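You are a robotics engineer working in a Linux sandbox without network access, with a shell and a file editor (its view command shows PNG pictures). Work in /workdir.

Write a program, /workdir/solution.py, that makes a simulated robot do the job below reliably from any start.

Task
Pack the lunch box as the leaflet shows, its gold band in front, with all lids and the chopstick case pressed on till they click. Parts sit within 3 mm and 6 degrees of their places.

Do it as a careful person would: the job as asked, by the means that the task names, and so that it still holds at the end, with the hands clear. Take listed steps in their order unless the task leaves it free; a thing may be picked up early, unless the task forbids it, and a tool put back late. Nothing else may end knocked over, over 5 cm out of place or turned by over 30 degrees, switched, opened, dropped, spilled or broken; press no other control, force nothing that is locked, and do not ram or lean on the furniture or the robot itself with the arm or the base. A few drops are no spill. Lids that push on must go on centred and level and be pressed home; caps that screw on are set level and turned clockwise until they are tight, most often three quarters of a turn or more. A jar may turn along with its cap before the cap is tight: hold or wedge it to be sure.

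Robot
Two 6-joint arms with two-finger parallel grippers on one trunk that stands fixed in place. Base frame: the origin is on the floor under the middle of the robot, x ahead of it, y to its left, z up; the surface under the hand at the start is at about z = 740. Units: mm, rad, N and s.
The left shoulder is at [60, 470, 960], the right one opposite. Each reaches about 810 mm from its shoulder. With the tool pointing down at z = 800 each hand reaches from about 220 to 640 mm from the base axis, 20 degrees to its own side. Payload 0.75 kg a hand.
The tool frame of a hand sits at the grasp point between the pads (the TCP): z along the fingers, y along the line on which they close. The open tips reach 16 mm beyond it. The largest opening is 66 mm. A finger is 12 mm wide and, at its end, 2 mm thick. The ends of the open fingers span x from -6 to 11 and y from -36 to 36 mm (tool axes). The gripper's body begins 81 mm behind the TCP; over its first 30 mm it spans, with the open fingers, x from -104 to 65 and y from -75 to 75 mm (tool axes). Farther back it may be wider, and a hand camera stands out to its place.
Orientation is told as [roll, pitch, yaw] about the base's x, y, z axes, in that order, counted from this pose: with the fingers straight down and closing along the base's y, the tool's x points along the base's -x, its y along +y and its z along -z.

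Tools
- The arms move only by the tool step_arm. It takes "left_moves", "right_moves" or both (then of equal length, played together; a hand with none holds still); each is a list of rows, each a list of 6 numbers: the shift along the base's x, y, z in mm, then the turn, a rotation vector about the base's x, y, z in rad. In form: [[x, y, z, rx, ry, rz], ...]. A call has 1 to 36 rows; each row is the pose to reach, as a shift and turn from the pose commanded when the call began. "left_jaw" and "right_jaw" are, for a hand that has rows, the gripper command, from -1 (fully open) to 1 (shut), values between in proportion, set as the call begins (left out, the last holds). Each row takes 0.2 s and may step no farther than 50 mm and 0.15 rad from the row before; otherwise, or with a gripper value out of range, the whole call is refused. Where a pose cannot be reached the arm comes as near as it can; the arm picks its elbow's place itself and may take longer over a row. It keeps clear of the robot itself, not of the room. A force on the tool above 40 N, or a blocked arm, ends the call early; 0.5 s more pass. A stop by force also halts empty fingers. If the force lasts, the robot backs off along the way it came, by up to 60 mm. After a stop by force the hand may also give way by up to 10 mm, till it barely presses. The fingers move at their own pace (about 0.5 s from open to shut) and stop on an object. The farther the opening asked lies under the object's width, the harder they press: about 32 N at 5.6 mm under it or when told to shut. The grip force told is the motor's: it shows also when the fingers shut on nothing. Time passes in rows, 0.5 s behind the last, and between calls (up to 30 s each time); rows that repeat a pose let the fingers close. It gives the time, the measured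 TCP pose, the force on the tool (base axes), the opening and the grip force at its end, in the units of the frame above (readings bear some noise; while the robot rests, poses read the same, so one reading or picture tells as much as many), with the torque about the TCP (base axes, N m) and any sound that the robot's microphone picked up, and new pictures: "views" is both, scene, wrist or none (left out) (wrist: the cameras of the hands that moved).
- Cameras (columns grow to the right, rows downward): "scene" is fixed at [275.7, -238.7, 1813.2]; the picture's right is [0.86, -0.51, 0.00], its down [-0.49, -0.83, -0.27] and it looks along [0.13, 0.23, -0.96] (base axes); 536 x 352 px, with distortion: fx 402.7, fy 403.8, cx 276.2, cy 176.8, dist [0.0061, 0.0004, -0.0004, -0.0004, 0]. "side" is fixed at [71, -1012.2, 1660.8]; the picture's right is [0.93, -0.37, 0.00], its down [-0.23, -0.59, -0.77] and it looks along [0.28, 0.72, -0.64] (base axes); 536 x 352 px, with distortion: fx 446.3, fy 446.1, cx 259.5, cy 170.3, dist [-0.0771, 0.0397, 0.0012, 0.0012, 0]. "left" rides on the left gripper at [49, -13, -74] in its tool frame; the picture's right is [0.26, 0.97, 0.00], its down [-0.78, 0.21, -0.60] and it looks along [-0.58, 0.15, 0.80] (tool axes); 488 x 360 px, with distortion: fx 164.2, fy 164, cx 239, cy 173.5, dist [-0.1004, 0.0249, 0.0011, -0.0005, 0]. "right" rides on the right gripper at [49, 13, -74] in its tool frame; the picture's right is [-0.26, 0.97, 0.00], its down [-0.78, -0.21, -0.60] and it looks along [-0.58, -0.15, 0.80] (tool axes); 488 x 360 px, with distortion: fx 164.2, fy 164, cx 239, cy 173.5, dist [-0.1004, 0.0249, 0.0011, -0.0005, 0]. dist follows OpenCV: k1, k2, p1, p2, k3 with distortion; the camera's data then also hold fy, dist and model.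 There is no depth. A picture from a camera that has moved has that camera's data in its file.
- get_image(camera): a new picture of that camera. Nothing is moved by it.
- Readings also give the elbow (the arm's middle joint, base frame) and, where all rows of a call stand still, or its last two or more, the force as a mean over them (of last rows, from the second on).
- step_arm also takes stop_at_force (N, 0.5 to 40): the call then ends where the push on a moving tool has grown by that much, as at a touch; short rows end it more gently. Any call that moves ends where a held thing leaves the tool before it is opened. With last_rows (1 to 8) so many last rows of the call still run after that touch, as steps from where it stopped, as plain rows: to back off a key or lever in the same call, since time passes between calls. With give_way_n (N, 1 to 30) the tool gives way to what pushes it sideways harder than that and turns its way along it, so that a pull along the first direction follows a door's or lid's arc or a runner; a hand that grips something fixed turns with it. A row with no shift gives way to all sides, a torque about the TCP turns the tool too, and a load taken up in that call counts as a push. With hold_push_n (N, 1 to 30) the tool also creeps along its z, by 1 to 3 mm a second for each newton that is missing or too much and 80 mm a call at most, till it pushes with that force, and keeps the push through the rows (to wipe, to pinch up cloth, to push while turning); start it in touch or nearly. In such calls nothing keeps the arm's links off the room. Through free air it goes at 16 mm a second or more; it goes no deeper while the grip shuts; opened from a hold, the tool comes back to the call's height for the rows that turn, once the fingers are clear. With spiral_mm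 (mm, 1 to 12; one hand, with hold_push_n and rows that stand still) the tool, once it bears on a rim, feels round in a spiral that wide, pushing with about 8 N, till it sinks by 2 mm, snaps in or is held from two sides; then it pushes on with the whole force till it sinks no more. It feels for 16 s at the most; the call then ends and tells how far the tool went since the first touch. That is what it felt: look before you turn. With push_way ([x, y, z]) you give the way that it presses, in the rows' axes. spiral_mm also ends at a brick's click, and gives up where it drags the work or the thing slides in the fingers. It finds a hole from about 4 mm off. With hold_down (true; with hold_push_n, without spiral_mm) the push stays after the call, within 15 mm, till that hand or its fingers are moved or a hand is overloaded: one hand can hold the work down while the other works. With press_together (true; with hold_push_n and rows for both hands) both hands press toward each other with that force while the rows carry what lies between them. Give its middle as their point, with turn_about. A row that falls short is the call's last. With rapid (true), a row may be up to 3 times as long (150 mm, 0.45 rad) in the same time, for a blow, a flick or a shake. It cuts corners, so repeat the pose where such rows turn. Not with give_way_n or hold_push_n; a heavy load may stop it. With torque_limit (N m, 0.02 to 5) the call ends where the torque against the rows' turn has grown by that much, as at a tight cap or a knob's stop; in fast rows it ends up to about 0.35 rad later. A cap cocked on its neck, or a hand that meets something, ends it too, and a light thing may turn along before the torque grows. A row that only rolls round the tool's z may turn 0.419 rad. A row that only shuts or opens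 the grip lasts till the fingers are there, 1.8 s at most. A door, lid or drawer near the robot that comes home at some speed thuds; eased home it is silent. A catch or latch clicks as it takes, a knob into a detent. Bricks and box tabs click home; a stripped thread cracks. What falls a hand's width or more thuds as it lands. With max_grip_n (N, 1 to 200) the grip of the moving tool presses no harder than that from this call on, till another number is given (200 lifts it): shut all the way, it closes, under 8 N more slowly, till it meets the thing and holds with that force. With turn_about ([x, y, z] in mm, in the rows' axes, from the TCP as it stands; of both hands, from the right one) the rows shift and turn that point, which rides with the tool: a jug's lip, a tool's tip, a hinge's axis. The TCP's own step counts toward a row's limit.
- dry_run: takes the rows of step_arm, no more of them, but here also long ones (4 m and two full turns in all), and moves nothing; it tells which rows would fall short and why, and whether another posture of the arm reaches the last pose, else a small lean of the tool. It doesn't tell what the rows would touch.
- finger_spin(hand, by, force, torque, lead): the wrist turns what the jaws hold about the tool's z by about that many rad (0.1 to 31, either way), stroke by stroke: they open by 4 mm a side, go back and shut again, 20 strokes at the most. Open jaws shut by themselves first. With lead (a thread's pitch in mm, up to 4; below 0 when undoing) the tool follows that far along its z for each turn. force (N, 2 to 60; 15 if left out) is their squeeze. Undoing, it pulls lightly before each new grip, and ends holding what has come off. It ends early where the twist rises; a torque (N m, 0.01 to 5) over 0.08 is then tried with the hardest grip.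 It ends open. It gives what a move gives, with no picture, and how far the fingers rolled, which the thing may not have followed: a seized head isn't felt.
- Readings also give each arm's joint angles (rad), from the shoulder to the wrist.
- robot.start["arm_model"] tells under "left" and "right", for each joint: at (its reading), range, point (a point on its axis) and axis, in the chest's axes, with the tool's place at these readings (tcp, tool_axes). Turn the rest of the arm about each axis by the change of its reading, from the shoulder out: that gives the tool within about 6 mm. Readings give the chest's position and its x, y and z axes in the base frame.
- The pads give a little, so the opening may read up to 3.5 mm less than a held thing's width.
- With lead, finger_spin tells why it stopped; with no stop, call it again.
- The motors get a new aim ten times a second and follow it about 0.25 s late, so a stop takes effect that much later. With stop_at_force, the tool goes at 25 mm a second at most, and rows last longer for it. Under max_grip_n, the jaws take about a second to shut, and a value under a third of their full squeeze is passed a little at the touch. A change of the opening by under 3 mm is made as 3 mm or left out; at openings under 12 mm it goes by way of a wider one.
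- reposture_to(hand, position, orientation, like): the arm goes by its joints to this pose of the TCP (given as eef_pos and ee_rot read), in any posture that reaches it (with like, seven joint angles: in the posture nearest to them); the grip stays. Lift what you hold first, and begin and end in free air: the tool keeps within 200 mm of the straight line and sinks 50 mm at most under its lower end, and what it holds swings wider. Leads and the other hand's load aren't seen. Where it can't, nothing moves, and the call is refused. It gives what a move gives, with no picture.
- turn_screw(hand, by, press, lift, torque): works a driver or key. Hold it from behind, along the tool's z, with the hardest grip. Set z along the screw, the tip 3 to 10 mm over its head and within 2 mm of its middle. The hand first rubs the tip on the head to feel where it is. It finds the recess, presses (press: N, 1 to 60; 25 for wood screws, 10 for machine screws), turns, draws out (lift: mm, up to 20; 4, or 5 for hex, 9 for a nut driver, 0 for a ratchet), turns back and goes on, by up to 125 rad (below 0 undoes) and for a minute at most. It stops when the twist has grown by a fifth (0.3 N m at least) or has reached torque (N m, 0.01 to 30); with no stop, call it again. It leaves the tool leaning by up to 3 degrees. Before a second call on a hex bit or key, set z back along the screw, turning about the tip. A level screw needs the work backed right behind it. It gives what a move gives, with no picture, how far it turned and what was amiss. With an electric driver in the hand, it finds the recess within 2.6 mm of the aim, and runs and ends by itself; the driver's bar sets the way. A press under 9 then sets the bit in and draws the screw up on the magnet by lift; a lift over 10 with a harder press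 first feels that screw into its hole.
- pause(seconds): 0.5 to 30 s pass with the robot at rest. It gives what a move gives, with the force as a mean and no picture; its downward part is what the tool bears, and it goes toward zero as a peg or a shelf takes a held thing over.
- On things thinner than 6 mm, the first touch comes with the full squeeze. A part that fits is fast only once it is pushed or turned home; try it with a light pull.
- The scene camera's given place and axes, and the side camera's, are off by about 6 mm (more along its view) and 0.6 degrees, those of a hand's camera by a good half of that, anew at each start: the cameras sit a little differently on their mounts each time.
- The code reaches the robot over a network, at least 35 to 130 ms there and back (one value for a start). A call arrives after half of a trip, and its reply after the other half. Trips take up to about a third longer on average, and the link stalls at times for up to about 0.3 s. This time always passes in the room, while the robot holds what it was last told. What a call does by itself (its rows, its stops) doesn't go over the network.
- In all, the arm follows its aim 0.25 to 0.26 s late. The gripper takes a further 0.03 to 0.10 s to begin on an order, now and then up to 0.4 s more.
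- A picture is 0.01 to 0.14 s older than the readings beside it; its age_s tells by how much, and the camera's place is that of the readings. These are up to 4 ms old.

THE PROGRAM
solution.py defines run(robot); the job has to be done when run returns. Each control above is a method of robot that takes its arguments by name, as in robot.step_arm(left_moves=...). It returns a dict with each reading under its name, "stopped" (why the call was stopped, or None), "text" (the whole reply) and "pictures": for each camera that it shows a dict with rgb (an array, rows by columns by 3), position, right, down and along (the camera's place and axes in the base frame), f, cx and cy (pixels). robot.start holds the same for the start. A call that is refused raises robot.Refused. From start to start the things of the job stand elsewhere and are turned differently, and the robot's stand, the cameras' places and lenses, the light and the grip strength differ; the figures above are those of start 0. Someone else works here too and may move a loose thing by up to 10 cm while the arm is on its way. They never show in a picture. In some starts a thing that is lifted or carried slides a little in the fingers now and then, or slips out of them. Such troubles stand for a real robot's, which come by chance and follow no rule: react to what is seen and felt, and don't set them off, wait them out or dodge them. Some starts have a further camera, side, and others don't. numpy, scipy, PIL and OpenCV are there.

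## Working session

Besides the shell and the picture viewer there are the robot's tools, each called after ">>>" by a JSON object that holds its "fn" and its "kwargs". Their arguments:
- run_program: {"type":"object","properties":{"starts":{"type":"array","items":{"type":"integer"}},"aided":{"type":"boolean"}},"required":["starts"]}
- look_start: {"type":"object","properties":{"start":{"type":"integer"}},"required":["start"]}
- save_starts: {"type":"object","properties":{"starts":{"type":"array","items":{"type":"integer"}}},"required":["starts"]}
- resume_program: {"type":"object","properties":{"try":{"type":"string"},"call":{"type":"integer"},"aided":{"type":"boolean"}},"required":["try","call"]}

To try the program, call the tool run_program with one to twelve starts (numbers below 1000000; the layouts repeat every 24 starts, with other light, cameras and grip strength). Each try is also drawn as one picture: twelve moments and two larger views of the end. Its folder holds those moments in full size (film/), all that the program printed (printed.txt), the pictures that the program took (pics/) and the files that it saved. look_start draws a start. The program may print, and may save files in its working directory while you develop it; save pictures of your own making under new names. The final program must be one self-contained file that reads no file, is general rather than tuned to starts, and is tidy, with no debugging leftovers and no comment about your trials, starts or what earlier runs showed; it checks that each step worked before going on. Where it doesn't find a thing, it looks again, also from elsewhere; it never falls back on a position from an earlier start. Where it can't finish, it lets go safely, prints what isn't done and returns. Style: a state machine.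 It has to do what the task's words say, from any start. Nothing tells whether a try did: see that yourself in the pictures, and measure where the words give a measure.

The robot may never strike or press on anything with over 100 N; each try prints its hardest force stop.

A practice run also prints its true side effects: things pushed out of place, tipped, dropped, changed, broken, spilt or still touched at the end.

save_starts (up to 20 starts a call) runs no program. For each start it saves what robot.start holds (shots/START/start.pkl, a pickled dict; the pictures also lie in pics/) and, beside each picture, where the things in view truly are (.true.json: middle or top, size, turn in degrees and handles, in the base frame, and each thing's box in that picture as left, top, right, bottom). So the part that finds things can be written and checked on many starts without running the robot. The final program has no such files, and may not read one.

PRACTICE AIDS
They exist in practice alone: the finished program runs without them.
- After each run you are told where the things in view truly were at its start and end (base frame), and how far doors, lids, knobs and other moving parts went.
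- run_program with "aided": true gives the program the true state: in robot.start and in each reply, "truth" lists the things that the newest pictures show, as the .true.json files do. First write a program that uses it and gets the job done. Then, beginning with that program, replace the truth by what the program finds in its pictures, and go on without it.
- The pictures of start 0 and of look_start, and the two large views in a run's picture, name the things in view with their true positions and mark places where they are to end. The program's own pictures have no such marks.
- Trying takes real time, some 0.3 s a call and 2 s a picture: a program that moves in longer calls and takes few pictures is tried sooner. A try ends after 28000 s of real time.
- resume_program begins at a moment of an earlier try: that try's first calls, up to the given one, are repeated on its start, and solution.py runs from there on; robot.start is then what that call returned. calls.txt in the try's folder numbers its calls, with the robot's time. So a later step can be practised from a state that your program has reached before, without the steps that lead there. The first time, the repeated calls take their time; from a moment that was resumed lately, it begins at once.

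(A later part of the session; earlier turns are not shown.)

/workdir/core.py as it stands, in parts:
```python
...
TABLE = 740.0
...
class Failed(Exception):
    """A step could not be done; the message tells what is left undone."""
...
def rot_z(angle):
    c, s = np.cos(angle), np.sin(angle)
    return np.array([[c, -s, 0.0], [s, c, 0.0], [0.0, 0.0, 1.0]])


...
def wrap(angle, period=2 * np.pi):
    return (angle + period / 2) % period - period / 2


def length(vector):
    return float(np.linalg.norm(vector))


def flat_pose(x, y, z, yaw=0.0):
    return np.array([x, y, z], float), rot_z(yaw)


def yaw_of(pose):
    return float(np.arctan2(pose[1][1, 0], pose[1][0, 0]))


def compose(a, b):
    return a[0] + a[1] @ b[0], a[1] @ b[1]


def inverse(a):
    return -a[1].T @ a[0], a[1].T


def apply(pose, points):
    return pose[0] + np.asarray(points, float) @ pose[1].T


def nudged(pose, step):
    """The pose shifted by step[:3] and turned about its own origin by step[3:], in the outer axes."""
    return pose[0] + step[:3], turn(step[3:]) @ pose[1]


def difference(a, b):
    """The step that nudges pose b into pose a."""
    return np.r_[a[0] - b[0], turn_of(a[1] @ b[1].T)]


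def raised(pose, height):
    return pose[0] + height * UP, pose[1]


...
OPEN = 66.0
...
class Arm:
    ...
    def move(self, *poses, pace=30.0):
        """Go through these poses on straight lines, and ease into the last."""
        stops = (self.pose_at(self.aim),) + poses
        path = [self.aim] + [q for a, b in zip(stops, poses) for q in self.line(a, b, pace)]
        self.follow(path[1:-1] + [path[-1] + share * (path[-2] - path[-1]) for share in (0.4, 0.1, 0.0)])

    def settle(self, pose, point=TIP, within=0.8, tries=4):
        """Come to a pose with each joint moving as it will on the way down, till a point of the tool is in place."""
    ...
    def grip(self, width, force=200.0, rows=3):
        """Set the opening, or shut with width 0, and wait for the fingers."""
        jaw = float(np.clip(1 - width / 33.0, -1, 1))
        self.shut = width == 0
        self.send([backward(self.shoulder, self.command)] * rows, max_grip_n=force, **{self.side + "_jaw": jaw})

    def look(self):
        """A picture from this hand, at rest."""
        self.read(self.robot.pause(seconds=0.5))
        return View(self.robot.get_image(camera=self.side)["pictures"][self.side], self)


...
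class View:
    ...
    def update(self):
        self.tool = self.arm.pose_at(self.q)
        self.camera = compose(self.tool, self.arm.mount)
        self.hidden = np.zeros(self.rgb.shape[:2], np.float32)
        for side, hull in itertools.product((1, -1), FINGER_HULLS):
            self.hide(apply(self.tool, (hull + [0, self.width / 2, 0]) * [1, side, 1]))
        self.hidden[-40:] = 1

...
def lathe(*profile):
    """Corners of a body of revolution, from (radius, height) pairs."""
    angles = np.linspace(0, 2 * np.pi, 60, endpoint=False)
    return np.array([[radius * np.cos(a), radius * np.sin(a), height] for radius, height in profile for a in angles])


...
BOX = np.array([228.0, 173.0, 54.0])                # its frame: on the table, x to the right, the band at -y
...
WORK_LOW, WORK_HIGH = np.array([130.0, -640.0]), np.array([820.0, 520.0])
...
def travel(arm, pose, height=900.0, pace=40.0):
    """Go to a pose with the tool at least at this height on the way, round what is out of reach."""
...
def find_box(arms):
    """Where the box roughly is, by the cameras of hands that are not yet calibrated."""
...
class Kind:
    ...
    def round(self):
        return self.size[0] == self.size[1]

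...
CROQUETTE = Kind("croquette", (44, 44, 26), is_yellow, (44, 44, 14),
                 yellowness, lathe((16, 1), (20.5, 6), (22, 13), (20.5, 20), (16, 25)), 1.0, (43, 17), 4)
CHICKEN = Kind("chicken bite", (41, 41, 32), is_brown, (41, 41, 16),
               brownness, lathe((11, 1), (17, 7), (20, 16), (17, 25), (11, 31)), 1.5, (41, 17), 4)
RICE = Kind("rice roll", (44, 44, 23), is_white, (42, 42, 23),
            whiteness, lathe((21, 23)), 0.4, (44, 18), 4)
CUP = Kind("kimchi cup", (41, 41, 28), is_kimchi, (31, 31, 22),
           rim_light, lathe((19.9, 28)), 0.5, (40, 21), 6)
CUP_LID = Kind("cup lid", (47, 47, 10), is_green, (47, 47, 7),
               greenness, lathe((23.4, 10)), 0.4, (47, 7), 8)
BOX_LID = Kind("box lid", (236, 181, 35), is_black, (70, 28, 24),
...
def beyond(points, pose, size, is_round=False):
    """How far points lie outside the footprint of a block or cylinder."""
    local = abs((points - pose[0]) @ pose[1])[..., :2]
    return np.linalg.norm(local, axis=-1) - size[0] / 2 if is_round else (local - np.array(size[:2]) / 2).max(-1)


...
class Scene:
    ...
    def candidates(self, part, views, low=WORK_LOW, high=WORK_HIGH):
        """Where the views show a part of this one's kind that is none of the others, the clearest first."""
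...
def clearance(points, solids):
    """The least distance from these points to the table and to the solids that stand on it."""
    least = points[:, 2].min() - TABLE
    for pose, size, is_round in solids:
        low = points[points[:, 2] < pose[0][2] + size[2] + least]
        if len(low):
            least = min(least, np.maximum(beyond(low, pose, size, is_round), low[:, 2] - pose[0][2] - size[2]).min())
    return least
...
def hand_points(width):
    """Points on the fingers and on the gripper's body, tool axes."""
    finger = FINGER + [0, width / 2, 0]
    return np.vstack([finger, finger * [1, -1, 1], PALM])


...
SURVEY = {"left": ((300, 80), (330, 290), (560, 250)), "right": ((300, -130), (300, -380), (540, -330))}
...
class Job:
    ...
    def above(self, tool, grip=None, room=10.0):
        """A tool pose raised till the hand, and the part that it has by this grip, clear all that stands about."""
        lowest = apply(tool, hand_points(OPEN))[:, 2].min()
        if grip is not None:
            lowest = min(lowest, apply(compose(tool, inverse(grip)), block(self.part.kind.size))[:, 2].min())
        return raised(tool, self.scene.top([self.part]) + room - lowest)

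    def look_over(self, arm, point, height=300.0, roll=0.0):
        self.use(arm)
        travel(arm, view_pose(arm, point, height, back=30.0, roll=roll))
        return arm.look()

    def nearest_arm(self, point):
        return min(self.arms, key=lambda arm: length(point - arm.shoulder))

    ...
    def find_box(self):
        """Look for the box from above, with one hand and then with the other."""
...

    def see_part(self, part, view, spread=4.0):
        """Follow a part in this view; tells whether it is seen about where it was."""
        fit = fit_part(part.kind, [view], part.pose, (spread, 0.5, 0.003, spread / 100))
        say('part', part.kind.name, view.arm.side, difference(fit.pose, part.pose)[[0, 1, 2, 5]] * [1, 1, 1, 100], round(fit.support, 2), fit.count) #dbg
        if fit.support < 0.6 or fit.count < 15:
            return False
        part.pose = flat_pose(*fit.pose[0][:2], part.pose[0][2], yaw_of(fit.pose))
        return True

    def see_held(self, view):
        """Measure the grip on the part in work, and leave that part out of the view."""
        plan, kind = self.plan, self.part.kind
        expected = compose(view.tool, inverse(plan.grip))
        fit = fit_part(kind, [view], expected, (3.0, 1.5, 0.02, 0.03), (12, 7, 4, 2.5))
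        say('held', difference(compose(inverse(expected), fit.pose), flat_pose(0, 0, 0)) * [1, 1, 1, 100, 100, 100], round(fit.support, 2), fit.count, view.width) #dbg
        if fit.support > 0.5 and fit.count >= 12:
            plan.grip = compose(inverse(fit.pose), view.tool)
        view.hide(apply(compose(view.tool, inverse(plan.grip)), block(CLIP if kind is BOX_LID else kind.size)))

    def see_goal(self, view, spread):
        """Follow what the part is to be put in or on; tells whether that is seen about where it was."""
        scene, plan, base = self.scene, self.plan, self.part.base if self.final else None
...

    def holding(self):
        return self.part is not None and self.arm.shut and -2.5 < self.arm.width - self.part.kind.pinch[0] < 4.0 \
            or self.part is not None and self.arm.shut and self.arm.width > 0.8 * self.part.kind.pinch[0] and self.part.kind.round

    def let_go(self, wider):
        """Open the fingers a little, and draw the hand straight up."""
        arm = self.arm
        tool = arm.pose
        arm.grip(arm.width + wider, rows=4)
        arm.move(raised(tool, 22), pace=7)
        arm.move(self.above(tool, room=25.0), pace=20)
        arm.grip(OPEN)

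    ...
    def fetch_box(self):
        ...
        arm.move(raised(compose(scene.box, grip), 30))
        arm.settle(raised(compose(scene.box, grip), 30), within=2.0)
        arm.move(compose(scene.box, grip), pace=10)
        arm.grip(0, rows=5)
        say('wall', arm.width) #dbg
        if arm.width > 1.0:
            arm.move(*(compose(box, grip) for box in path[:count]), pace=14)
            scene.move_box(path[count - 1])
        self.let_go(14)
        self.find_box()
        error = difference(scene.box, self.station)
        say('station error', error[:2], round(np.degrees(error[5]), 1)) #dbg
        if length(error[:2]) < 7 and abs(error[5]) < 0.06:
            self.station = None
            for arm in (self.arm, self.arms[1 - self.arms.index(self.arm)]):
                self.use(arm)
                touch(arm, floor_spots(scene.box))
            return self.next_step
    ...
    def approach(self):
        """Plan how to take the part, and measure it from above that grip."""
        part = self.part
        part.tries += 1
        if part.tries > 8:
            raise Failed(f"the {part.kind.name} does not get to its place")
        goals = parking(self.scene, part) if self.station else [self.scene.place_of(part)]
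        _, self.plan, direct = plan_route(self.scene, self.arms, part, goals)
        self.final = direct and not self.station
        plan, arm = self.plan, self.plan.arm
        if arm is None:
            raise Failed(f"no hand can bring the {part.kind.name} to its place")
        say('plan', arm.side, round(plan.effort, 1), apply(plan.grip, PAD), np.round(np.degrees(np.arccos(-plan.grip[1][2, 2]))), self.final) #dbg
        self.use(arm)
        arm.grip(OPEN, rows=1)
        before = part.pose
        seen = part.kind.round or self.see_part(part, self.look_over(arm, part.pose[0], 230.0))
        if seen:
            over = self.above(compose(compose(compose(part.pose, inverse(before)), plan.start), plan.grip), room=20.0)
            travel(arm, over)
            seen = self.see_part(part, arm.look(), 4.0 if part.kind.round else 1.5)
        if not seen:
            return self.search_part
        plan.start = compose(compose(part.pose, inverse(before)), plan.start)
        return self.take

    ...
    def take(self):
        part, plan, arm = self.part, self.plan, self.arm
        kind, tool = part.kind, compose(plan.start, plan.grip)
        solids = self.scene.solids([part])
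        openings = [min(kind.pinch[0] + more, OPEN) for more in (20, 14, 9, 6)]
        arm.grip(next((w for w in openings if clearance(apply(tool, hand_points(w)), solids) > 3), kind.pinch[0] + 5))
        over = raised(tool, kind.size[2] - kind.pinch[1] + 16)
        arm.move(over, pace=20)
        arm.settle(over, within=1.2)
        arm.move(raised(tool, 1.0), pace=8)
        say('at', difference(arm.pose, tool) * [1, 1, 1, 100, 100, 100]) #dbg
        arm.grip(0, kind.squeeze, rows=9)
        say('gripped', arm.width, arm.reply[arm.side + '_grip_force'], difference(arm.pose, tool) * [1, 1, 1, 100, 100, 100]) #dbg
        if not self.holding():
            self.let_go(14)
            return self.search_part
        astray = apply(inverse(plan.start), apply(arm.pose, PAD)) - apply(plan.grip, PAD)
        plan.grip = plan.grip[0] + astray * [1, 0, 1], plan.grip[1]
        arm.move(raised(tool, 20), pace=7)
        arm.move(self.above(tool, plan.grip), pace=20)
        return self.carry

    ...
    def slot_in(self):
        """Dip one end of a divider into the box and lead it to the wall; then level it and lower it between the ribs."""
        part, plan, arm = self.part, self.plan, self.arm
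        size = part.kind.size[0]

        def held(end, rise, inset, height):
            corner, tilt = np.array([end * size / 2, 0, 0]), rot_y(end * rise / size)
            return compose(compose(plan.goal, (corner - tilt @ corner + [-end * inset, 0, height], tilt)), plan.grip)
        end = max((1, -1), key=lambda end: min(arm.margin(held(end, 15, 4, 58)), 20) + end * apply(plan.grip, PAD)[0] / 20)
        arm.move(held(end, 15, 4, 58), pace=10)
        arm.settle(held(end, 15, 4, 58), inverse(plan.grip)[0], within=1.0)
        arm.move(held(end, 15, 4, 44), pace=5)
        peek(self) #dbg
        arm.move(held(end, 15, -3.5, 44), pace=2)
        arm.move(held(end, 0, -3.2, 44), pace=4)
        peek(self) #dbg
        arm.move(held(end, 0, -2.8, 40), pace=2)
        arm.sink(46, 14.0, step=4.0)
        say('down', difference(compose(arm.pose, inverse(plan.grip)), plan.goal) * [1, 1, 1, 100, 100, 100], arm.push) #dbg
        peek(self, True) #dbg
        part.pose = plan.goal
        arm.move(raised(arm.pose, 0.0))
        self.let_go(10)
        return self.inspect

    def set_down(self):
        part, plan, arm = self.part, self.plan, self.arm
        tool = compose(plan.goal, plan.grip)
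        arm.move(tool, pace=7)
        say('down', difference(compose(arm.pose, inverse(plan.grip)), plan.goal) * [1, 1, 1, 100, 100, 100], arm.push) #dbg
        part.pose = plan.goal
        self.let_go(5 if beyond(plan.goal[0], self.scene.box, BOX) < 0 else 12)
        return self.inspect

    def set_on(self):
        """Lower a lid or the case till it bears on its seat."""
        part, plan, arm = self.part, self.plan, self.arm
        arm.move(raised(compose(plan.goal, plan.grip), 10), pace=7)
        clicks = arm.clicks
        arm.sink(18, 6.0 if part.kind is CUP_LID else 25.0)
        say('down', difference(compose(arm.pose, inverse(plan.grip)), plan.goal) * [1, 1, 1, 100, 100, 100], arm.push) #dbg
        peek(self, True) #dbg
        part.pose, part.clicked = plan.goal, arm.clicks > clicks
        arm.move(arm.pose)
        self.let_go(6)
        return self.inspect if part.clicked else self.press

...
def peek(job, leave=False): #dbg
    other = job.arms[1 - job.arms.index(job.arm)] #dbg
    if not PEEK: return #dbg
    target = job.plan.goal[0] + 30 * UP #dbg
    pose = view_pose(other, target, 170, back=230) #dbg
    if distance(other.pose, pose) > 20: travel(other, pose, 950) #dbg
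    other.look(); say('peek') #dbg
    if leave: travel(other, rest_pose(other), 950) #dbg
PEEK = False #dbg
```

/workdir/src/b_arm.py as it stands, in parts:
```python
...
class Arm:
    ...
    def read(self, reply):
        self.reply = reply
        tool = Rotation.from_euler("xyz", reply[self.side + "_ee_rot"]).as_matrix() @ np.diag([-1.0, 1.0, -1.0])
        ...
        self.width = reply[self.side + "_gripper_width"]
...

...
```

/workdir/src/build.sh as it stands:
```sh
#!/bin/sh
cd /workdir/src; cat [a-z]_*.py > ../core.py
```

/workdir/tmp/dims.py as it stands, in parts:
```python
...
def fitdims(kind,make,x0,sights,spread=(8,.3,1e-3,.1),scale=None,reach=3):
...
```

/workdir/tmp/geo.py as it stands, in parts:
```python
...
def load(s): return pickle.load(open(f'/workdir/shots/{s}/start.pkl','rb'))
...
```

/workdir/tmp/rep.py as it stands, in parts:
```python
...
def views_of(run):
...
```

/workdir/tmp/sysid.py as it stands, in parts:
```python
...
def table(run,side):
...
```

View /workdir/tmp/a.png

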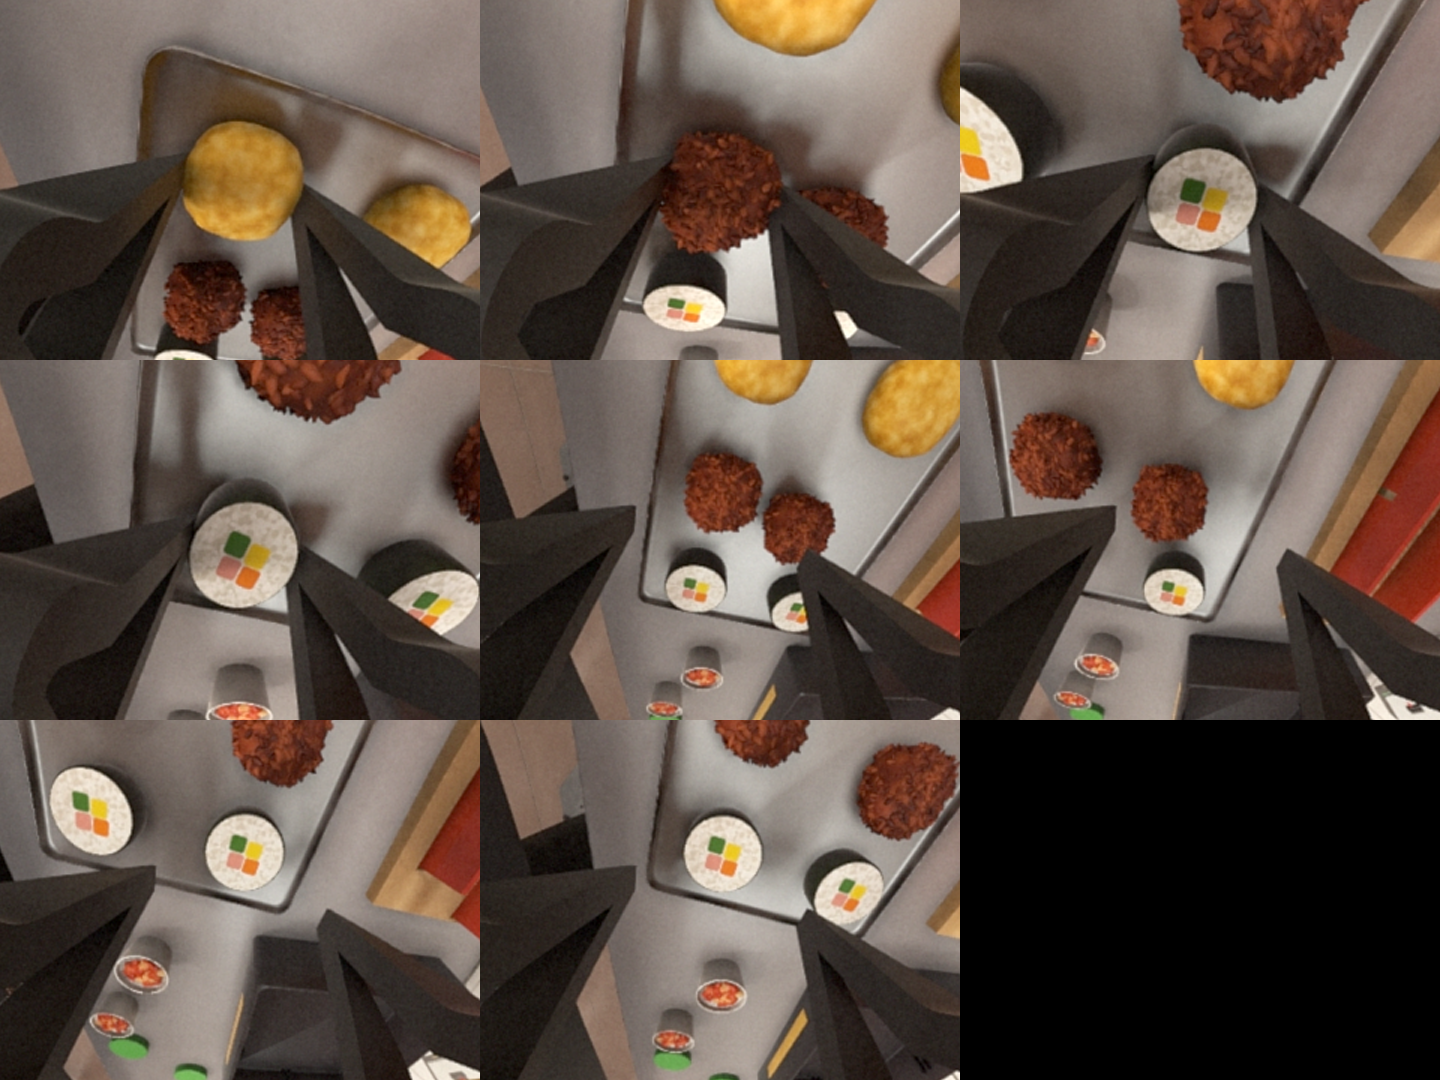

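```bash
cd /workdir/tmp; cat dims.py | head -40; python - <<'EOF'
from rep import *
L,A,V=views_of('019_start7')
for i in range(130,212):
    t=[(t['centre'][:2],t['yaw']) for t in L[i][2].get('truth',[]) if t['name'][:4] in('chic',)]
    if t: print(i,L[i][0],t)
EOF
```

```text
from rep import *
from scipy.optimize import least_squares
def fitdims(kind,make,x0,sights,spread=(8,.3,1e-3,.1),scale=None,reach=3):
    "sights: list of ([views],pose)"
    x=np.array(x0,float)
    for it in range(6):
        J=[];E=[]
        kind.corners=make(x); sup=[]; out=[]
        for vs,pose in sights:
            f=C.fit_part(kind,vs,pose,spread); sup.append(f.support); out.append(f.pose); Jp=[];Jx=[];e=[]
            for v in vs:
                eye=C.apply(C.inverse(f.pose),v.camera[0]); o=kind.outline(eye)
                pts,n,t,_=C.find_edges(v,kind.edges(v),f.pose,o,max(reach,3*kind.roughness),.06,ridge=kind is C.CUP)
                if len(pts)<5: continue
                def res(c,pose):
                    P=v.project(C.apply(pose,c)); P0=v.project(C.apply(f.pose,pts))
                    # support function along each normal, near each point
                    return ((P[None]*n[:,None]).sum(2)).max(1)
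                b=res(make(x),f.pose); r=((v.project(C.apply(f.pose,pts))-t)*n).sum(1); e.append(r)
                Jx.append(np.array([(res(make(x+.05*d),f.pose)-b)/.05 for d in np.eye(len(x))]).T)
                Jp.append(np.array([((v.project(C.apply(C.nudged(f.pose,1e-3*d),pts))-t)*n).sum(1)/1e-3-r/1e-3 for d in np.eye(6)[[0,1]]]).T)
            if not e: continue
            e=np.concatenate(e);Jx=np.vstack(Jx);Jp=np.vstack(Jp); w=1/(1+(e/(3*kind.roughness))**2); e=e*w;Jx=Jx*w[:,None];Jp=Jp*w[:,None]
            Q=np.eye(len(e))-Jp@np.linalg.pinv(Jp); J.append(Q@Jx);E.append(Q@e)
        J=np.vstack(J);E=np.concatenate(E); x=x-np.linalg.solve(J.T@J+np.eye(len(x))*.3,J.T@E)
    print(kind.name,x,'rms',E.std().round(2),'support',np.round(sup,2)); return x,out
if __name__=='__main__':
    L,A,V=views_of('012_start3'); W=V[23:]
    fitdims(C.BOX_LID,lambda x:C.block(x[:3],x[3]),[70,28,35,12],[([W[i]],C.flat_pose(507.2,-206.8,740,np.radians(-96))) for i in(11,12,13,14)])
    fitdims(C.CUP_LID,lambda x:C.lathe((x[0],10)),[23.4],[([W[i]],C.flat_pose(312.2,1.2,740)) for i in(15,16,17,18)])
    fitdims(C.CUP,lambda x:C.lathe((x[0],28)),[20],[([W[i]],C.flat_pose(229.2,102.2,740)) for i in(20,21,22)])
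    fitdims(C.CASE,lambda x:C.block((x[0],x[1],18),18),[190,18],[([W[i]],C.flat_pose(280.2,-206.8,740,np.radians(-105))) for i in(23,24,25)])
130 get_image [([295.0, 232.0], -99.0), ([374.0, 219.0], -99.0)]
131 step_arm [([295.0, 232.0], -99.0), ([374.0, 219.0], -99.0)]
132 pause [([295.0, 232.0], -99.0), ([374.0, 219.0], -99.0)]
133 get_image [([295.0, 232.0], -99.0), ([374.0, 219.0], -99.0)]
134 step_arm [([295.0, 232.0], -99.0), ([374.0, 219.0], -99.0)]
135 step_arm [([295.0, 232.0], -99.0), ([374.0, 219.0], -99.0)]
136 step_arm [([295.0, 232.0], -99.0), ([344.0, 216.0], -97.0)]
137 step_arm [([295.0, 232.0], -99.0), ([344.0, 216.0], -97.0)]
138 step_arm [([295.0, 232.0], -99.0), ([344.0, 216.0], -97.0)]
139 step_arm [([295.0, 232.0], -99.0), ([344.0, 216.0], -97.0)]
140 step_arm [([295.0, 232.0], -99.0), ([344.0, 216.0], -97.0)]
141 step_arm [([295.0, 232.0], -99.0), ([344.0, 216.0], -97.0)]
142 step_arm [([295.0, 232.0], -99.0), ([344.0, 216.0], -97.0)]
143 step_arm [([295.0, 232.0], -99.0), ([344.0, 216.0], -97.0)]
144 step_arm [([295.0, 232.0], -99.0), ([344.0, 216.0], -97.0)]
145 step_arm [([295.0, 232.0], -99.0), ([344.0, 216.0], -97.0)]
146 step_arm [([295.0, 232.0], -99.0), ([344.0, 216.0], -97.0)]
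147 pause [([295.0, 232.0], -99.0), ([344.0, 216.0], -97.0)]
148 get_image [([295.0, 232.0], -99.0), ([344.0, 216.0], -97.0)]
149 step_arm [([295.0, 232.0], -99.0), ([344.0, 216.0], -97.0)]
150 step_arm [([295.0, 232.0], -99.0), ([344.0, 216.0], -97.0)]
151 step_arm [([295.0, 232.0], -99.0), ([344.0, 216.0], -97.0)]
152 step_arm [([295.0, 232.0], -99.0), ([344.0, 216.0], -97.0)]
153 step_arm [([295.0, 232.0], -99.0), ([344.0, 216.0], -97.0)]
154 step_arm [([295.0, 232.0], -99.0), ([344.0, 216.0], -97.0)]
155 step_arm [([295.0, 232.0], -99.0), ([344.0, 216.0], -97.0)]
156 step_arm [([295.0, 232.0], -99.0), ([344.0, 216.0], -97.0)]
157 step_arm [([295.0, 232.0], -99.0), ([344.0, 216.0], -97.0)]
158 step_arm [([295.0, 232.0], -99.0), ([344.0, 216.0], -97.0)]
159 step_arm [([295.0, 232.0], -99.0), ([344.0, 216.0], -97.0)]
160 step_arm [([295.0, 232.0], -99.0), ([344.0, 216.0], -97.0)]
161 step_arm [([295.0, 232.0], -99.0), ([344.0, 216.0], -97.0)]
162 step_arm [([295.0, 232.0], -99.0), ([344.0, 216.0], -97.0)]
163 step_arm [([295.0, 232.0], -99.0), ([344.0, 216.0], -97.0)]
164 step_arm [([295.0, 232.0], -99.0), ([344.0, 216.0], -97.0)]
165 pause [([295.0, 232.0], -99.0), ([344.0, 216.0], -97.0)]
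166 get_image [([295.0, 232.0], -99.0), ([344.0, 216.0], -97.0)]
167 step_arm [([295.0, 232.0], -99.0), ([344.0, 216.0], -97.0)]
168 step_arm [([295.0, 232.0], -99.0), ([344.0, 216.0], -97.0)]
169 step_arm [([295.0, 232.0], -99.0), ([344.0, 216.0], -97.0)]
170 step_arm [([295.0, 232.0], -99.0), ([344.0, 216.0], -97.0)]
171 step_arm [([295.0, 232.0], -99.0), ([344.0, 216.0], -97.0)]
172 step_arm [([295.0, 232.0], -99.0), ([344.0, 216.0], -97.0)]
173 step_arm [([295.0, 232.0], -99.0), ([344.0, 216.0], -97.0)]
174 step_arm [([295.0, 232.0], -99.0), ([344.0, 216.0], -97.0)]
175 step_arm [([295.0, 232.0], -99.0), ([344.0, 216.0], -97.0)]
176 pause [([295.0, 232.0], -99.0), ([344.0, 216.0], -97.0)]
177 get_image [([295.0, 232.0], -99.0), ([344.0, 216.0], -97.0)]
178 step_arm [([295.0, 232.0], -99.0), ([344.0, 216.0], -97.0)]
179 pause [([295.0, 232.0], -99.0), ([344.0, 216.0], -97.0)]
180 get_image [([295.0, 232.0], -99.0), ([344.0, 216.0], -97.0)]
181 step_arm [([295.0, 232.0], -99.0), ([344.0, 216.0], -97.0)]
182 step_arm [([295.0, 232.0], -99.0), ([344.0, 216.0], -97.0)]
183 step_arm [([295.0, 232.0], -99.0), ([344.0, 216.0], -97.0)]
184 step_arm [([295.0, 232.0], -99.0), ([344.0, 216.0], -97.0)]
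185 step_arm [([295.0, 232.0], -99.0), ([344.0, 216.0], -97.0)]
186 step_arm [([295.0, 232.0], -99.0), ([344.0, 216.0], -97.0)]
187 step_arm [([295.0, 232.0], -99.0), ([344.0, 216.0], -97.0)]
188 step_arm [([295.0, 232.0], -99.0), ([344.0, 216.0], -97.0)]
189 step_arm [([295.0, 232.0], -99.0), ([344.0, 216.0], -97.0)]
190 step_arm [([295.0, 232.0], -99.0), ([344.0, 216.0], -97.0)]
191 step_arm [([295.0, 232.0], -99.0), ([344.0, 216.0], -97.0)]
192 step_arm [([295.0, 232.0], -99.0), ([344.0, 216.0], -97.0)]
193 step_arm [([295.0, 232.0], -99.0), ([344.0, 216.0], -97.0)]
194 step_arm [([295.0, 232.0], -99.0), ([344.0, 216.0], -97.0)]
195 step_arm [([295.0, 232.0], -99.0), ([344.0, 216.0], -97.0)]
196 pause [([295.0, 232.0], -99.0), ([344.0, 216.0], -97.0)]
197 get_image [([295.0, 232.0], -99.0), ([344.0, 216.0], -97.0)]
198 step_arm [([295.0, 232.0], -99.0), ([344.0, 216.0], -97.0)]
199 step_arm [([295.0, 232.0], -99.0), ([344.0, 216.0], -97.0)]
200 step_arm [([295.0, 232.0], -99.0), ([344.0, 216.0], -97.0)]
201 step_arm [([295.0, 232.0], -99.0), ([344.0, 216.0], -97.0)]
202 step_arm [([295.0, 232.0], -99.0), ([344.0, 216.0], -97.0)]
203 step_arm [([295.0, 232.0], -99.0), ([344.0, 216.0], -97.0)]
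204 step_arm [([295.0, 232.0], -99.0), ([344.0, 216.0], -97.0)]
205 step_arm [([295.0, 232.0], -99.0), ([344.0, 216.0], -97.0)]
206 step_arm [([295.0, 232.0], -99.0), ([344.0, 216.0], -97.0)]
207 pause [([295.0, 232.0], -99.0), ([344.0, 216.0], -97.0)]
208 get_image [([295.0, 232.0], -99.0), ([344.0, 216.0], -97.0)]
209 step_arm [([295.0, 232.0], -99.0), ([344.0, 216.0], -97.0)]
210 pause [([295.0, 232.0], -99.0), ([344.0, 216.0], -97.0)]
211 get_image [([295.0, 232.0], -99.0), ([344.0, 216.0], -97.0)]
```

```bash
cd /workdir/tmp; cat > d2.py <<'EOF'
from dims import *
import harness
L,A,V=views_of('019_start7')
job=None
W={v.i:v for v in V}
a=A['left']; 
# redo the levelling of the tray touch
a.read(L[143][2]); a.doubt=np.diag([4.0,.006,.006])**2; 
for v in V: v.update()
def S(ids,xy): return [([W[i]],C.flat_pose(*p,744-.7)) for i,p in zip(ids,xy)]
def tr(i,name,k): return np.array([t for t in L[i][2]['truth'] if t['name'].startswith(name)][k]['centre'][:2])
off=np.array([6.5,-3])
ids=[(275,0),(293,0),(304,0),(307,1),(325,1),(336,1),(242,1),(211,0)]
x,o=fitdims(C.RICE,lambda x:C.lathe((x[0],23)),[20],S([i for i,k in ids],[tr(i,'rice',k)+off for i,k in ids])); print([ (p[0][:2]-tr(i,'rice',k)).round(1).tolist() for p,(i,k) in zip(o,ids)])
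ids=[(148,0),(166,0),(177,0),(180,1),(197,1),(208,1),(148,1),(180,0)]
x,o=fitdims(C.CROQUETTE,lambda x:C.lathe((x[0],1),(x[1],6),(x[2],13),(x[1],20),(x[0],25)),[16,20.5,22],S([i for i,k in ids],[tr(i,'small',k)+off for i,k in ids])); print([ (p[0][:2]-tr(i,'small',k)).round(1).tolist() for p,(i,k) in zip(o,ids)])
ids=[(211,0),(228,0),(239,0),(242,1),(261,1),(272,1),(242,0),(148,0)]
x,o=fitdims(C.CHICKEN,lambda x:C.lathe((x[0],1),(x[1],7),(x[2],16),(x[1],25),(x[0],31)),[11,17,20],S([i for i,k in ids],[tr(i,'chick',k)+off for i,k in ids])); print([ (p[0][:2]-tr(i,'chick',k)).round(1).tolist() for p,(i,k) in zip(o,ids)])
EOF
python d2.py
```

```text
rice roll [20.7] rms 0.25 support [1.  1.  1.  0.8 1.  0.8 1.  0.9]
[[6.0, -3.8], [5.5, -3.5], [6.0, -3.3], [6.1, -5.3], [6.0, -5.7], [5.7, -5.2], [5.1, -4.4], [5.0, -4.2]]
croquette [16.  21.1 22.7] rms 0.54 support [1. 1. 1. 1. 1. 1. 1. 1.]
[[5.9, -3.0], [6.3, -3.4], [5.5, -3.6], [5.8, -2.9], [6.0, -2.9], [6.0, -3.7], [4.4, -3.9], [7.4, -3.0]]
chicken bite [15.7 20.1 22.1] rms 1.04 support [1.  0.5 1.  1.  0.7 1.  0.9 0.8]
[[5.3, -3.5], [3.5, -3.1], [5.0, -2.8], [5.9, -3.0], [4.9, -2.6], [5.2, -2.7], [6.8, -2.9], [4.6, -1.6]]
```

```bash
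cd /workdir
python - <<'EOF'
s=open('src/e_parts.py').read()
s=s.replace("lathe((16, 1), (20.5, 6), (22, 13), (20.5, 20), (16, 25)), 1.0, (43, 17), 4)","lathe((16, 1), (21.1, 6), (22.7, 13), (21.1, 20), (16, 25)), 0.8, (42, 13.5), 4)")
s=s.replace("lathe((11, 1), (17, 7), (20, 16), (17, 25), (11, 31)), 1.5, (41, 17), 4)","lathe((15.5, 1), (20, 7), (22, 16), (20, 25), (15.5, 31)), 1.5, (39, 15.5), 4)")
s=s.replace("lathe((21, 23)), 0.4, (44, 18), 4)","lathe((20.7, 23)), 0.4, (43, 18), 4)")
s=s.replace("0.5, (40, 21), 6)","0.5, (40, 21), 5)").replace("0.4, (47, 7), 8)","0.4, (47, 7), 7)")
open('src/e_parts.py','w').write(s)
s=open('src/h_job.py').read()
s=s.replace('''        if fit.support > 0.5 and fit.count >= 12:
            plan.grip = compose(inverse(fit.pose), view.tool)
''','''        if fit.support > 0.5 and fit.count >= 12:
            slide = difference(fit.pose, expected)
            if kind.roughness > 0.5:
                slide *= max(0.0, 1 - kind.roughness / (length(slide[:3]) + 1e-9))
            plan.grip = compose(inverse(nudged(expected, slide)), view.tool)
''')
a=s.index('    def holding(self)'); b=s.index('    def let_go(')
s=s[:a]+'''    def holding(self):
        width = self.part.kind.pinch[0] if self.part else 0.0
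        return self.arm.shut and 0.85 * width - 4 < self.arm.width < width + 6 and self.arm.width > 1.0

'''+s[b:]
s=s.replace('''    def let_go(self, wider):
        """Open the fingers a little, and draw the hand straight up."""''','''    def let_go(self, width):
        """Open the fingers to this width, and draw the hand straight up."""''').replace("arm.grip(arm.width + wider, rows=4)","arm.grip(width, rows=4)")
s=s.replace('''        self.let_go(14)
        self.find_box()''','''        self.let_go(18)
        self.find_box()''')
s=s.replace('''            self.let_go(14)
            return self.search_part''','''            self.let_go(opening)
            return self.search_part''')
s=s.replace("self.let_go(10)","self.let_go(14)").replace("self.let_go(5 if beyond(plan.goal[0], self.scene.box, BOX) < 0 else 12)","self.let_go(part.kind.pinch[0] + (4 if beyond(plan.goal[0], self.scene.box, BOX) < 0 else 12))").replace("self.let_go(6)","self.let_go(part.kind.pinch[0] + 4)")
s=s.replace('''    def see_part(self, part, view, spread=4.0):''','''    def see_part(self, part, view, spread=4.0, least=0.6):''').replace("if fit.support < 0.6 or fit.count < 15:","if fit.support < least or fit.count < 15:")
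a=s.index('        before = part.pose\n        seen = part.kind.round'); b=s.index("        say('at'")
s=s[:a]+'''        if not part.kind.round and not self.see_start(self.look_over(arm, part.pose[0], 230.0), 4.0):
            return self.search_part
        travel(arm, self.above(compose(plan.start, plan.grip), room=20.0))
        return self.take if self.see_start(arm.look(), 4.0 if part.kind.round else 1.5) else self.search_part

    def search_part(self):
        """Look for the part round where it was, then all over the table."""
        part, scene, views = self.part, self.scene, []
        near = [(self.nearest_arm(part.pose[0]), part.pose[0], 150.0)]
        far = [(arm, np.r_[spot, TABLE], 600.0) for arm in self.arms for spot in SURVEY[arm.side]]
        for (arm, spot, span), roll in itertools.product(near + far, (0.0, 1.2, -1.2)):
            views = views[-8:] + [self.look_over(arm, spot, 260.0, roll)]
            low, high = np.maximum(part.pose[0][:2] - span, WORK_LOW), np.minimum(part.pose[0][:2] + span, WORK_HIGH)
            pose = next(scene.candidates(part, views, low, high), None)
            if pose is not None:
                part.pose = pose[0], rot_z(yaw_of(part.pose if part.kind.round else pose))
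                return self.next_step
        raise Failed(f"the {part.kind.name} is not found again")

    def recover(self):
        """After a stop: go on with the part if it is still in the hand, else look for it."""
        self.stops += 1
        if self.stops > 12 or self.scene is None:
            raise Failed("the hands are stopped again and again")
        if self.holding():
            self.arm.move(self.above(self.arm.pose, self.plan.grip), pace=12)
            return self.carry
        if self.arm.shut and self.part:
            self.part.pose = flat_pose(*self.arm.pose[0][:2], TABLE, yaw_of(compose(self.arm.pose, inverse(self.plan.grip))))
        self.arm.move(self.above(self.arm.pose, room=25.0), pace=12)
        self.arm.grip(OPEN)
        return self.search_part if self.part else self.next_step

    def take(self):
        """Measure the part once more from just above it, grip it and lift it."""
        part, plan, arm = self.part, self.plan, self.arm
        kind, tool = part.kind, compose(plan.start, plan.grip)
        solids = self.scene.solids([part])
        openings = [min(kind.pinch[0] + more, OPEN) for more in (20, 14, 9, 6)]
        opening = next((w for w in openings if clearance(apply(tool, hand_points(w)), solids) > 3), kind.pinch[0] + 4)
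        rise = kind.size[2] - kind.pinch[1] + 16
        arm.move(raised(tool, rise), pace=20)
        if not self.see_start(arm.look(), 1.5, least=0.45):
            return self.search_part
        tool = compose(plan.start, plan.grip)
        arm.grip(opening)
        arm.settle(raised(tool, rise), within=1.2)
        arm.move(raised(tool, 0.7), pace=8)
'''+s[b:]
s=s.replace('''    def see_held(self''','''    def see_start(self, view, spread, least=0.6):
        """Follow the part that is to be taken, and the plan with it."""
        before = self.part.pose
        seen = self.see_part(self.part, view, spread, least)
        self.plan.start = compose(compose(self.part.pose, inverse(before)), self.plan.start)
        return seen

    def see_held(self''')
s=s.replace("PEEK = False","PEEK = True")
s=s.replace("        peek(self) #dbg\n","").replace("""arm.push) #dbg
        peek(self, True) #dbg
        part.pose = plan.goal
        arm.move(raised(arm.pose, 0.0))""","""arm.push) #dbg
        part.pose = plan.goal
        arm.move(arm.pose)""")
open('src/h_job.py','w').write(s)
EOF
sh src/build.sh; python -c "import core"
cat > solution.py <<'EOF'
import sys; sys.path.insert(0,'/workdir')
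import core, harness
run=harness.wrap(core.run)
EOF
```

```text
(no output)
```

>>> {"fn": "run_program", "kwargs": {"starts": [7], "aided": true}}

```text
start 7: the program ran to its end; ended at 1403 s after 833 calls; force stops 3, the hardest at 40 N; side effects: lb lid is still touched; picture: runs/020_start7/film.png
truly, at the start (base frame, mm): lunch box middle [462.0, -33.0, 767.0], turned -92.0 degrees; long divider middle [529.0, 234.0, 767.0], turned -95.0 degrees; short divider middle [481.0, 238.0, 767.0], turned -95.0 degrees; small croquette middle [306.0, 300.0, 757.0], turned -99.0 degrees; small croquette middle [385.0, 287.0, 757.0], turned -99.0 degrees; chicken bite middle [295.0, 232.0, 760.0], turned -99.0 degrees; chicken bite middle [374.0, 219.0, 760.0], turned -99.0 degrees; rice roll slice middle [284.0, 166.0, 755.0], turned -99.0 degrees; rice roll slice middle [363.0, 153.0, 755.0], turned -99.0 degrees; kimchi cup middle [259.0, -22.0, 754.0], turned -60.0 degrees; kimchi cup middle [297.0, 53.0, 754.0], turned 122.0 degrees; cup lid middle [254.0, -103.0, 745.0], turned -56.0 degrees; cup lid middle [330.0, -170.0, 745.0], turned -173.0 degrees; lunch box lid middle [465.0, -289.0, 757.0], turned -90.0 degrees; chopstick case middle [286.0, -327.0, 749.0], turned -75.0 degrees; steel food tray middle [335.0, 226.0, 745.0], turned -99.0 degrees
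truly, at the end (base frame, mm): lunch box middle [295.0, -38.0, 785.0], turned -99.0 degrees; long divider middle [296.0, -38.0, 785.0], turned -99.0 degrees; short divider middle [295.0, -37.0, 785.0], turned -9.0 degrees; small croquette middle [341.0, -16.0, 771.0], turned -99.0 degrees; small croquette middle [348.0, 33.0, 766.0], turned -99.0 degrees; chicken bite middle [323.0, -126.0, 785.0], turned -104.0 degrees; chicken bite middle [334.0, -75.0, 780.0], turned -103.0 degrees; rice roll slice middle [266.0, 51.0, 767.0], turned -100.0 degrees; rice roll slice middle [258.0, -1.0, 772.0], turned -108.0 degrees; kimchi cup middle [250.0, -57.0, 780.0], turned 10.0 degrees; kimchi cup middle [243.0, -105.0, 784.0], turned 149.0 degrees; cup lid middle [243.0, -104.0, 798.0], turned 27.0 degrees; cup lid middle [251.0, -56.0, 793.0], turned -101.0 degrees; lunch box lid middle [297.0, -35.0, 822.0], turned -99.0 degrees; chopstick case middle [286.0, -327.0, 749.0], turned -75.0 degrees; steel food tray middle [335.0, 226.0, 745.0], turned -99.0 degrees
truly, parts that move: pizza box lid flap turns from 90 (shut) to 0 (open) degrees: 0 at the start, 0 to 0 on the way, 0 at the end
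^^^^^^^^
  File "/workdir/core.py", line 212, in send
    self.restart()
    ~~~~~~~~~~~~^^
  File "/workdir/core.py", line 221, in restart
    self.read(self.robot.reposture_to(hand=self.side, position=self.command[0].tolist(), orientation=angles.tolist(),
              ~~~~~~~~~~~~~~~~~~~~~~~^^^^^^^^^^^^^^^^^^^^^^^^^^^^^^^^^^^^^^^^^^^^^^^^^^^^^^^^^^^^^^^^^^^^^^^^^^^^^^^^
                                      like=list(self.reply[self.side + "_joint angles"])))
                                      ^^^^^^^^^^^^^^^^^^^^^^^^^^^^^^^^^^^^^^^^^^^^^^^^^^^
  File "/workdir/harness.py", line 9, in g
    r=f(**k); s.log.append((n,k,r)); s.t=r.get('time_s',s.t)
           ~~~~~~~~~~~~^^
Refused: it found no way there; nothing moved
```

```bash
cd /workdir; cat > tmp/rel.py <<'EOF'
"python rel.py run [call]: truth relative to the box"
import pickle,sys,numpy as np
def rel(T):
    b=next(t for t in T if t['name']=='lunch box'); a=np.radians(b['yaw']); R=np.array([[np.cos(a),np.sin(a)],[-np.sin(a),np.cos(a)]]); out=[]
    for t in T:
        d=R@(np.array(t['centre'][:2])-b['centre'][:2])
        if t is not b and abs(d[0])<125 and abs(d[1])<95: out.append(f"{t['name'][:12]} {d[0]:.1f},{d[1]:.1f} z{t['foot_top_z'][0]-740:.0f} y{(t['yaw']-b['yaw']+180)%360-180:.0f} t{t['tilt']}")
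    return f"box {b['centre']} {b['yaw']} t{b['tilt']} | "+' | '.join(out)
if __name__=='__main__':
    L=pickle.load(open(f'/workdir/runs/{sys.argv[1]}/log.pkl','rb')); base=pickle.load(open(f'/workdir/runs/{sys.argv[1]}/extra.pkl','rb')).get('base',0)
    for c in sys.argv[2:]: print(c,rel(L[int(c)-base if int(c)>0 else int(c)][2]['truth']))
EOF
sed -n '/STATE approach croq/,$p' runs/020_start7/dbg.txt | grep -v -e 'STATE [tcsin]' -e cand | cut -c1-120 | sed 's/^\[\([0-9]*\) [0-9]*s\]/\1/' | awk '/cup lid/{f=1} !f' | grep -v -e ' at ' -e ' over '
```

```text
403 STATE approach croquette
403 plan left 4.6 [ 0.   0.  13.5] 0.0 True
407 part croquette left [-0.3  0.8  0.   0. ] 1.0 56
410 part croquette left [-0.1  0.1 -0.  -0. ] 1.0 55
415 gripped 40.8 4.8 [ 1.   1.7  1.1  0.5 -0.2  0.5]
420 held [-1.2 -0.2  0.2  0.2 -0.3  0. ] 0.97 39 40.8
420 box left [-0.8  0.3 -0.7 -0. ] 0.74 51
424 held [-0.8 -0.1  0.1  0.2 -0.2  0. ] 0.97 39 40.8
424 box left [ 0.7 -1.1 -2.1 -0.3] 0.77 51
428 down [ 0.4  0.3  1.3 -0.   0.3 -0. ] 4.5
434 box left [ 1.6  0.2 -1.9 -0.6] 0.71 61
434 part croquette left [-0.9  0.2  0.1 -0. ] 1.0 56
434 PLACED croquette [-0.1 -0.9 -0. ] False
434 STATE approach croquette
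434 plan left 4.4 [ 0.   0.  13.5] 0.0 True
438 part croquette left [-0.   0.3  0.1  0. ] 1.0 56
441 part croquette left [-0.2  0.1  0.  -0. ] 1.0 55
445 gripped 41.0 4.6 [ 0.3  0.9  1.2  0.  -0.1 -0. ]
450 held [-0.8 -0.2  0.7  0.1 -0.5 -0. ] 0.97 39 41.0
450 box left [-1.1  2.2 -0.7 -0.1] 0.68 41
454 held [-0.8 -0.6  1.1 -0.1 -0.3  0. ] 0.88 36 41.0
454 box left [-0.6 -0.5 -2.  -0.4] 0.85 55
457 down [-0.5 -0.   0.7 -0.1  0.   0.3] 6.2
463 box left [ 0.7  2.3 -0.9 -0.4] 0.82 67
463 part croquette left [-0.9 -2.6  0.1 -0. ] 0.8 45
463 PLACED croquette [ 2.7 -0.5 -0. ] False
463 STATE approach chicken bite
463 plan left 10.2 [ 0.   0.  15.5] 15.0 True
467 part chicken bite left [ 0.8  0.4 -0.  -0. ] 1.0 55
470 part chicken bite left [-0.1 -0.5 -0.1 -0. ] 0.93 50
474 gripped 38.1 3.0 [ 0.7  0.3 -0.4  0.1  0.2  0.1]
479 held [ 1.3 -0.   0.3  0.1  0.2  0. ] 0.5 19 38.1
479 box left [ 1.8 -0.5 -0.4  0.5] 0.68 59
483 held [ 1.   0.4  0.2 -0.1  0.1 -0. ] 0.42 16 38.1
483 box left [ 1.5 -0.6 -0.5  0.5] 0.76 63
489 down [ 0.3 -1.   1.8 -0.4 -0.   0.2] 2.5
495 box left [ 1.2 -0.8 -0.8  0.4] 0.82 101
495 part chicken bite left [-1.2 -0.3  0.   0. ] 0.65 36
495 PLACED chicken bite [ 0.5 -1.2  0. ] False
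495 STATE approach chicken bite
495 plan left 4.3 [ 0.   0.  15.5] 5.0 True
500 part chicken bite left [ 0.5  0.7  0.  -0. ] 0.98 53
503 part chicken bite left [ 0.1  0.3 -0.   0. ] 0.89 49
509 gripped 38.1 3.2 [0.6 1.3 0.5 0.2 0.5 0.6]
514 held [-0.9 -0.7  0.2  0.  -0.1 -0. ] 0.84 32 38.1
514 box left [-0.6  0.1 -0.3  0. ] 0.81 30
518 held [-0.7 -0.2  0.1 -0.  -0.2 -0. ] 0.58 22 38.1
518 box left [-0.2 -0.2 -0.5 -0.3] 0.7 30
524 down [ 0.9  0.5  1.3  0.1 -0.4 -0. ] 3.6
530 box left [-0.2 -0.1 -0.6 -0. ] 0.88 58
530 part chicken bite left [0.9 0.8 0.  0. ] 0.6 33
530 PLACED chicken bite [-0.9  0.8  0. ] False
530 STATE approach rice roll
530 plan left 2.0 [ 0.  0. 18.] 0.0 True
534 part rice roll left [-0.8  1.3 -0.5 -0. ] 1.0 51
537 part rice roll left [ 0.  -0.2 -0.6  0. ] 0.92 45
543 gripped 34.3 5.4 [-0.4  1.7 -0.9  0.6  0.5 -0.6]
548 held [-1.5  1.5 -2.6 -0.2  1.3  0. ] 0.45 14 34.3
548 box left [-1.2 -0.6 -0.8 -0.2] 0.9 83
552 held [-1.2  0.3 -3.4 -0.5  1.8  0. ] 0.38 12 34.3
552 box left [ 0.  -0.5 -0.4  0. ] 1.0 70
555 down [ 1.  -0.2  2.9 -0.   0.2 -0.4] 6.5
561 box left [ 0.2  0.1 -0.5  0.1] 0.93 99
561 part rice roll left [1.1 1.1 0.  0. ] 1.0 51
561 PLACED rice roll [-1.3  1.   0. ] False
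561 STATE approach rice roll
561 plan left 2.2 [ 0.  0. 18.] 0.0 True
565 part rice roll left [-1.   0.6 -0.5  0. ] 1.0 51
568 part rice roll left [-0.2 -0.5 -0.6 -0. ] 0.94 47
573 gripped 36.7 2.6 [-0.4  1.3 -0.1  0.2  0.3  0. ]
578 held [ 0.   0.5 -1.8 -0.5  0.3 -0. ] 0.56 18 36.7
578 box left [-0.6  1.8 -0.6 -0.1] 0.93 53
582 held [ 0.1 -2.   0.9 -0.9 -0.9 -0. ] 0.5 15 36.7
582 box left [ 0.2 -0.3 -0.4  0.4] 0.94 48
585 down [ 1.1  0.2  0.3 -0.  -0.5  0.1] 2.5
591 box left [-0.2 -0.5 -1.  -0.3] 0.96 87
591 part rice roll left [1.  2.1 0.  0. ] 1.0 51
591 PLACED rice roll [-2.2  0.8  0. ] False
591 STATE approach kimchi cup
591 plan right 1.4 [ 0.  0. 21.] 5.0 True
596 part kimchi cup right [ 0.1 -0.1 -0.4  0. ] 1.0 48
599 part kimchi cup right [-0.  -0.1 -0.6  0. ] 1.0 47
604 gripped 40.0 6.9 [-1.1  0.5  0.4  0.2  0.2  0.2]
609 held [-0.3 -0.3 -1.5  0.1 -0.5 -0. ] 0.84 26 40.0
609 box right [ 0.4  1.9 -1.1  0.2] 0.82 78
613 held [-0.2  0.  -0.1 -0.1  0.5  0. ] 0.84 26 40.0
613 box right [ 0.4 -0.1 -0.7 -0. ] 0.86 57
617 down [-0.5  0.2  0.5 -0.5  0.3 -0. ] 6.2
623 box right [ 0.2  0.2 -0.8  0.1] 0.9 75
623 part kimchi cup right [-0.   0.4 -0.3  0. ] 0.92 44
623 PLACED kimchi cup [-0.4 -0.1 12.8] False
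623 STATE approach kimchi cup
623 plan right 1.6 [ 0.  0. 21.] 5.0 True
627 part kimchi cup right [ 0.3 -0.1 -0.4 -0. ] 1.0 48
630 part kimchi cup right [-0.5  0.2 -0.5  0. ] 0.98 46
634 gripped 40.0 3.6 [-0.3 -0.2 -0.1  0.1  0.4 -0.1]
639 held [ 0.5 -0.5 -1.8  1.1 -0.9 -0. ] 0.75 24 40.0
639 box right [-0.8 -0.3 -0.9 -0.3] 0.89 68
643 held [-0.4  1.3 -1.3  2.4 -0.5  0. ] 0.97 31 40.0
643 box right [ 0.5 -0.4 -0.9 -0.1] 0.91 61
646 down [-0.7  0.3  1.2 -0.1  0.  -0. ] 3.9
652 box right [-0.1  0.7 -1.   0. ] 0.94 82
652 part kimchi cup right [-0.7  0.  -0.4  0. ] 0.94 45
652 PLACED kimchi cup [ 0.1 -0.7 12.5] False
```

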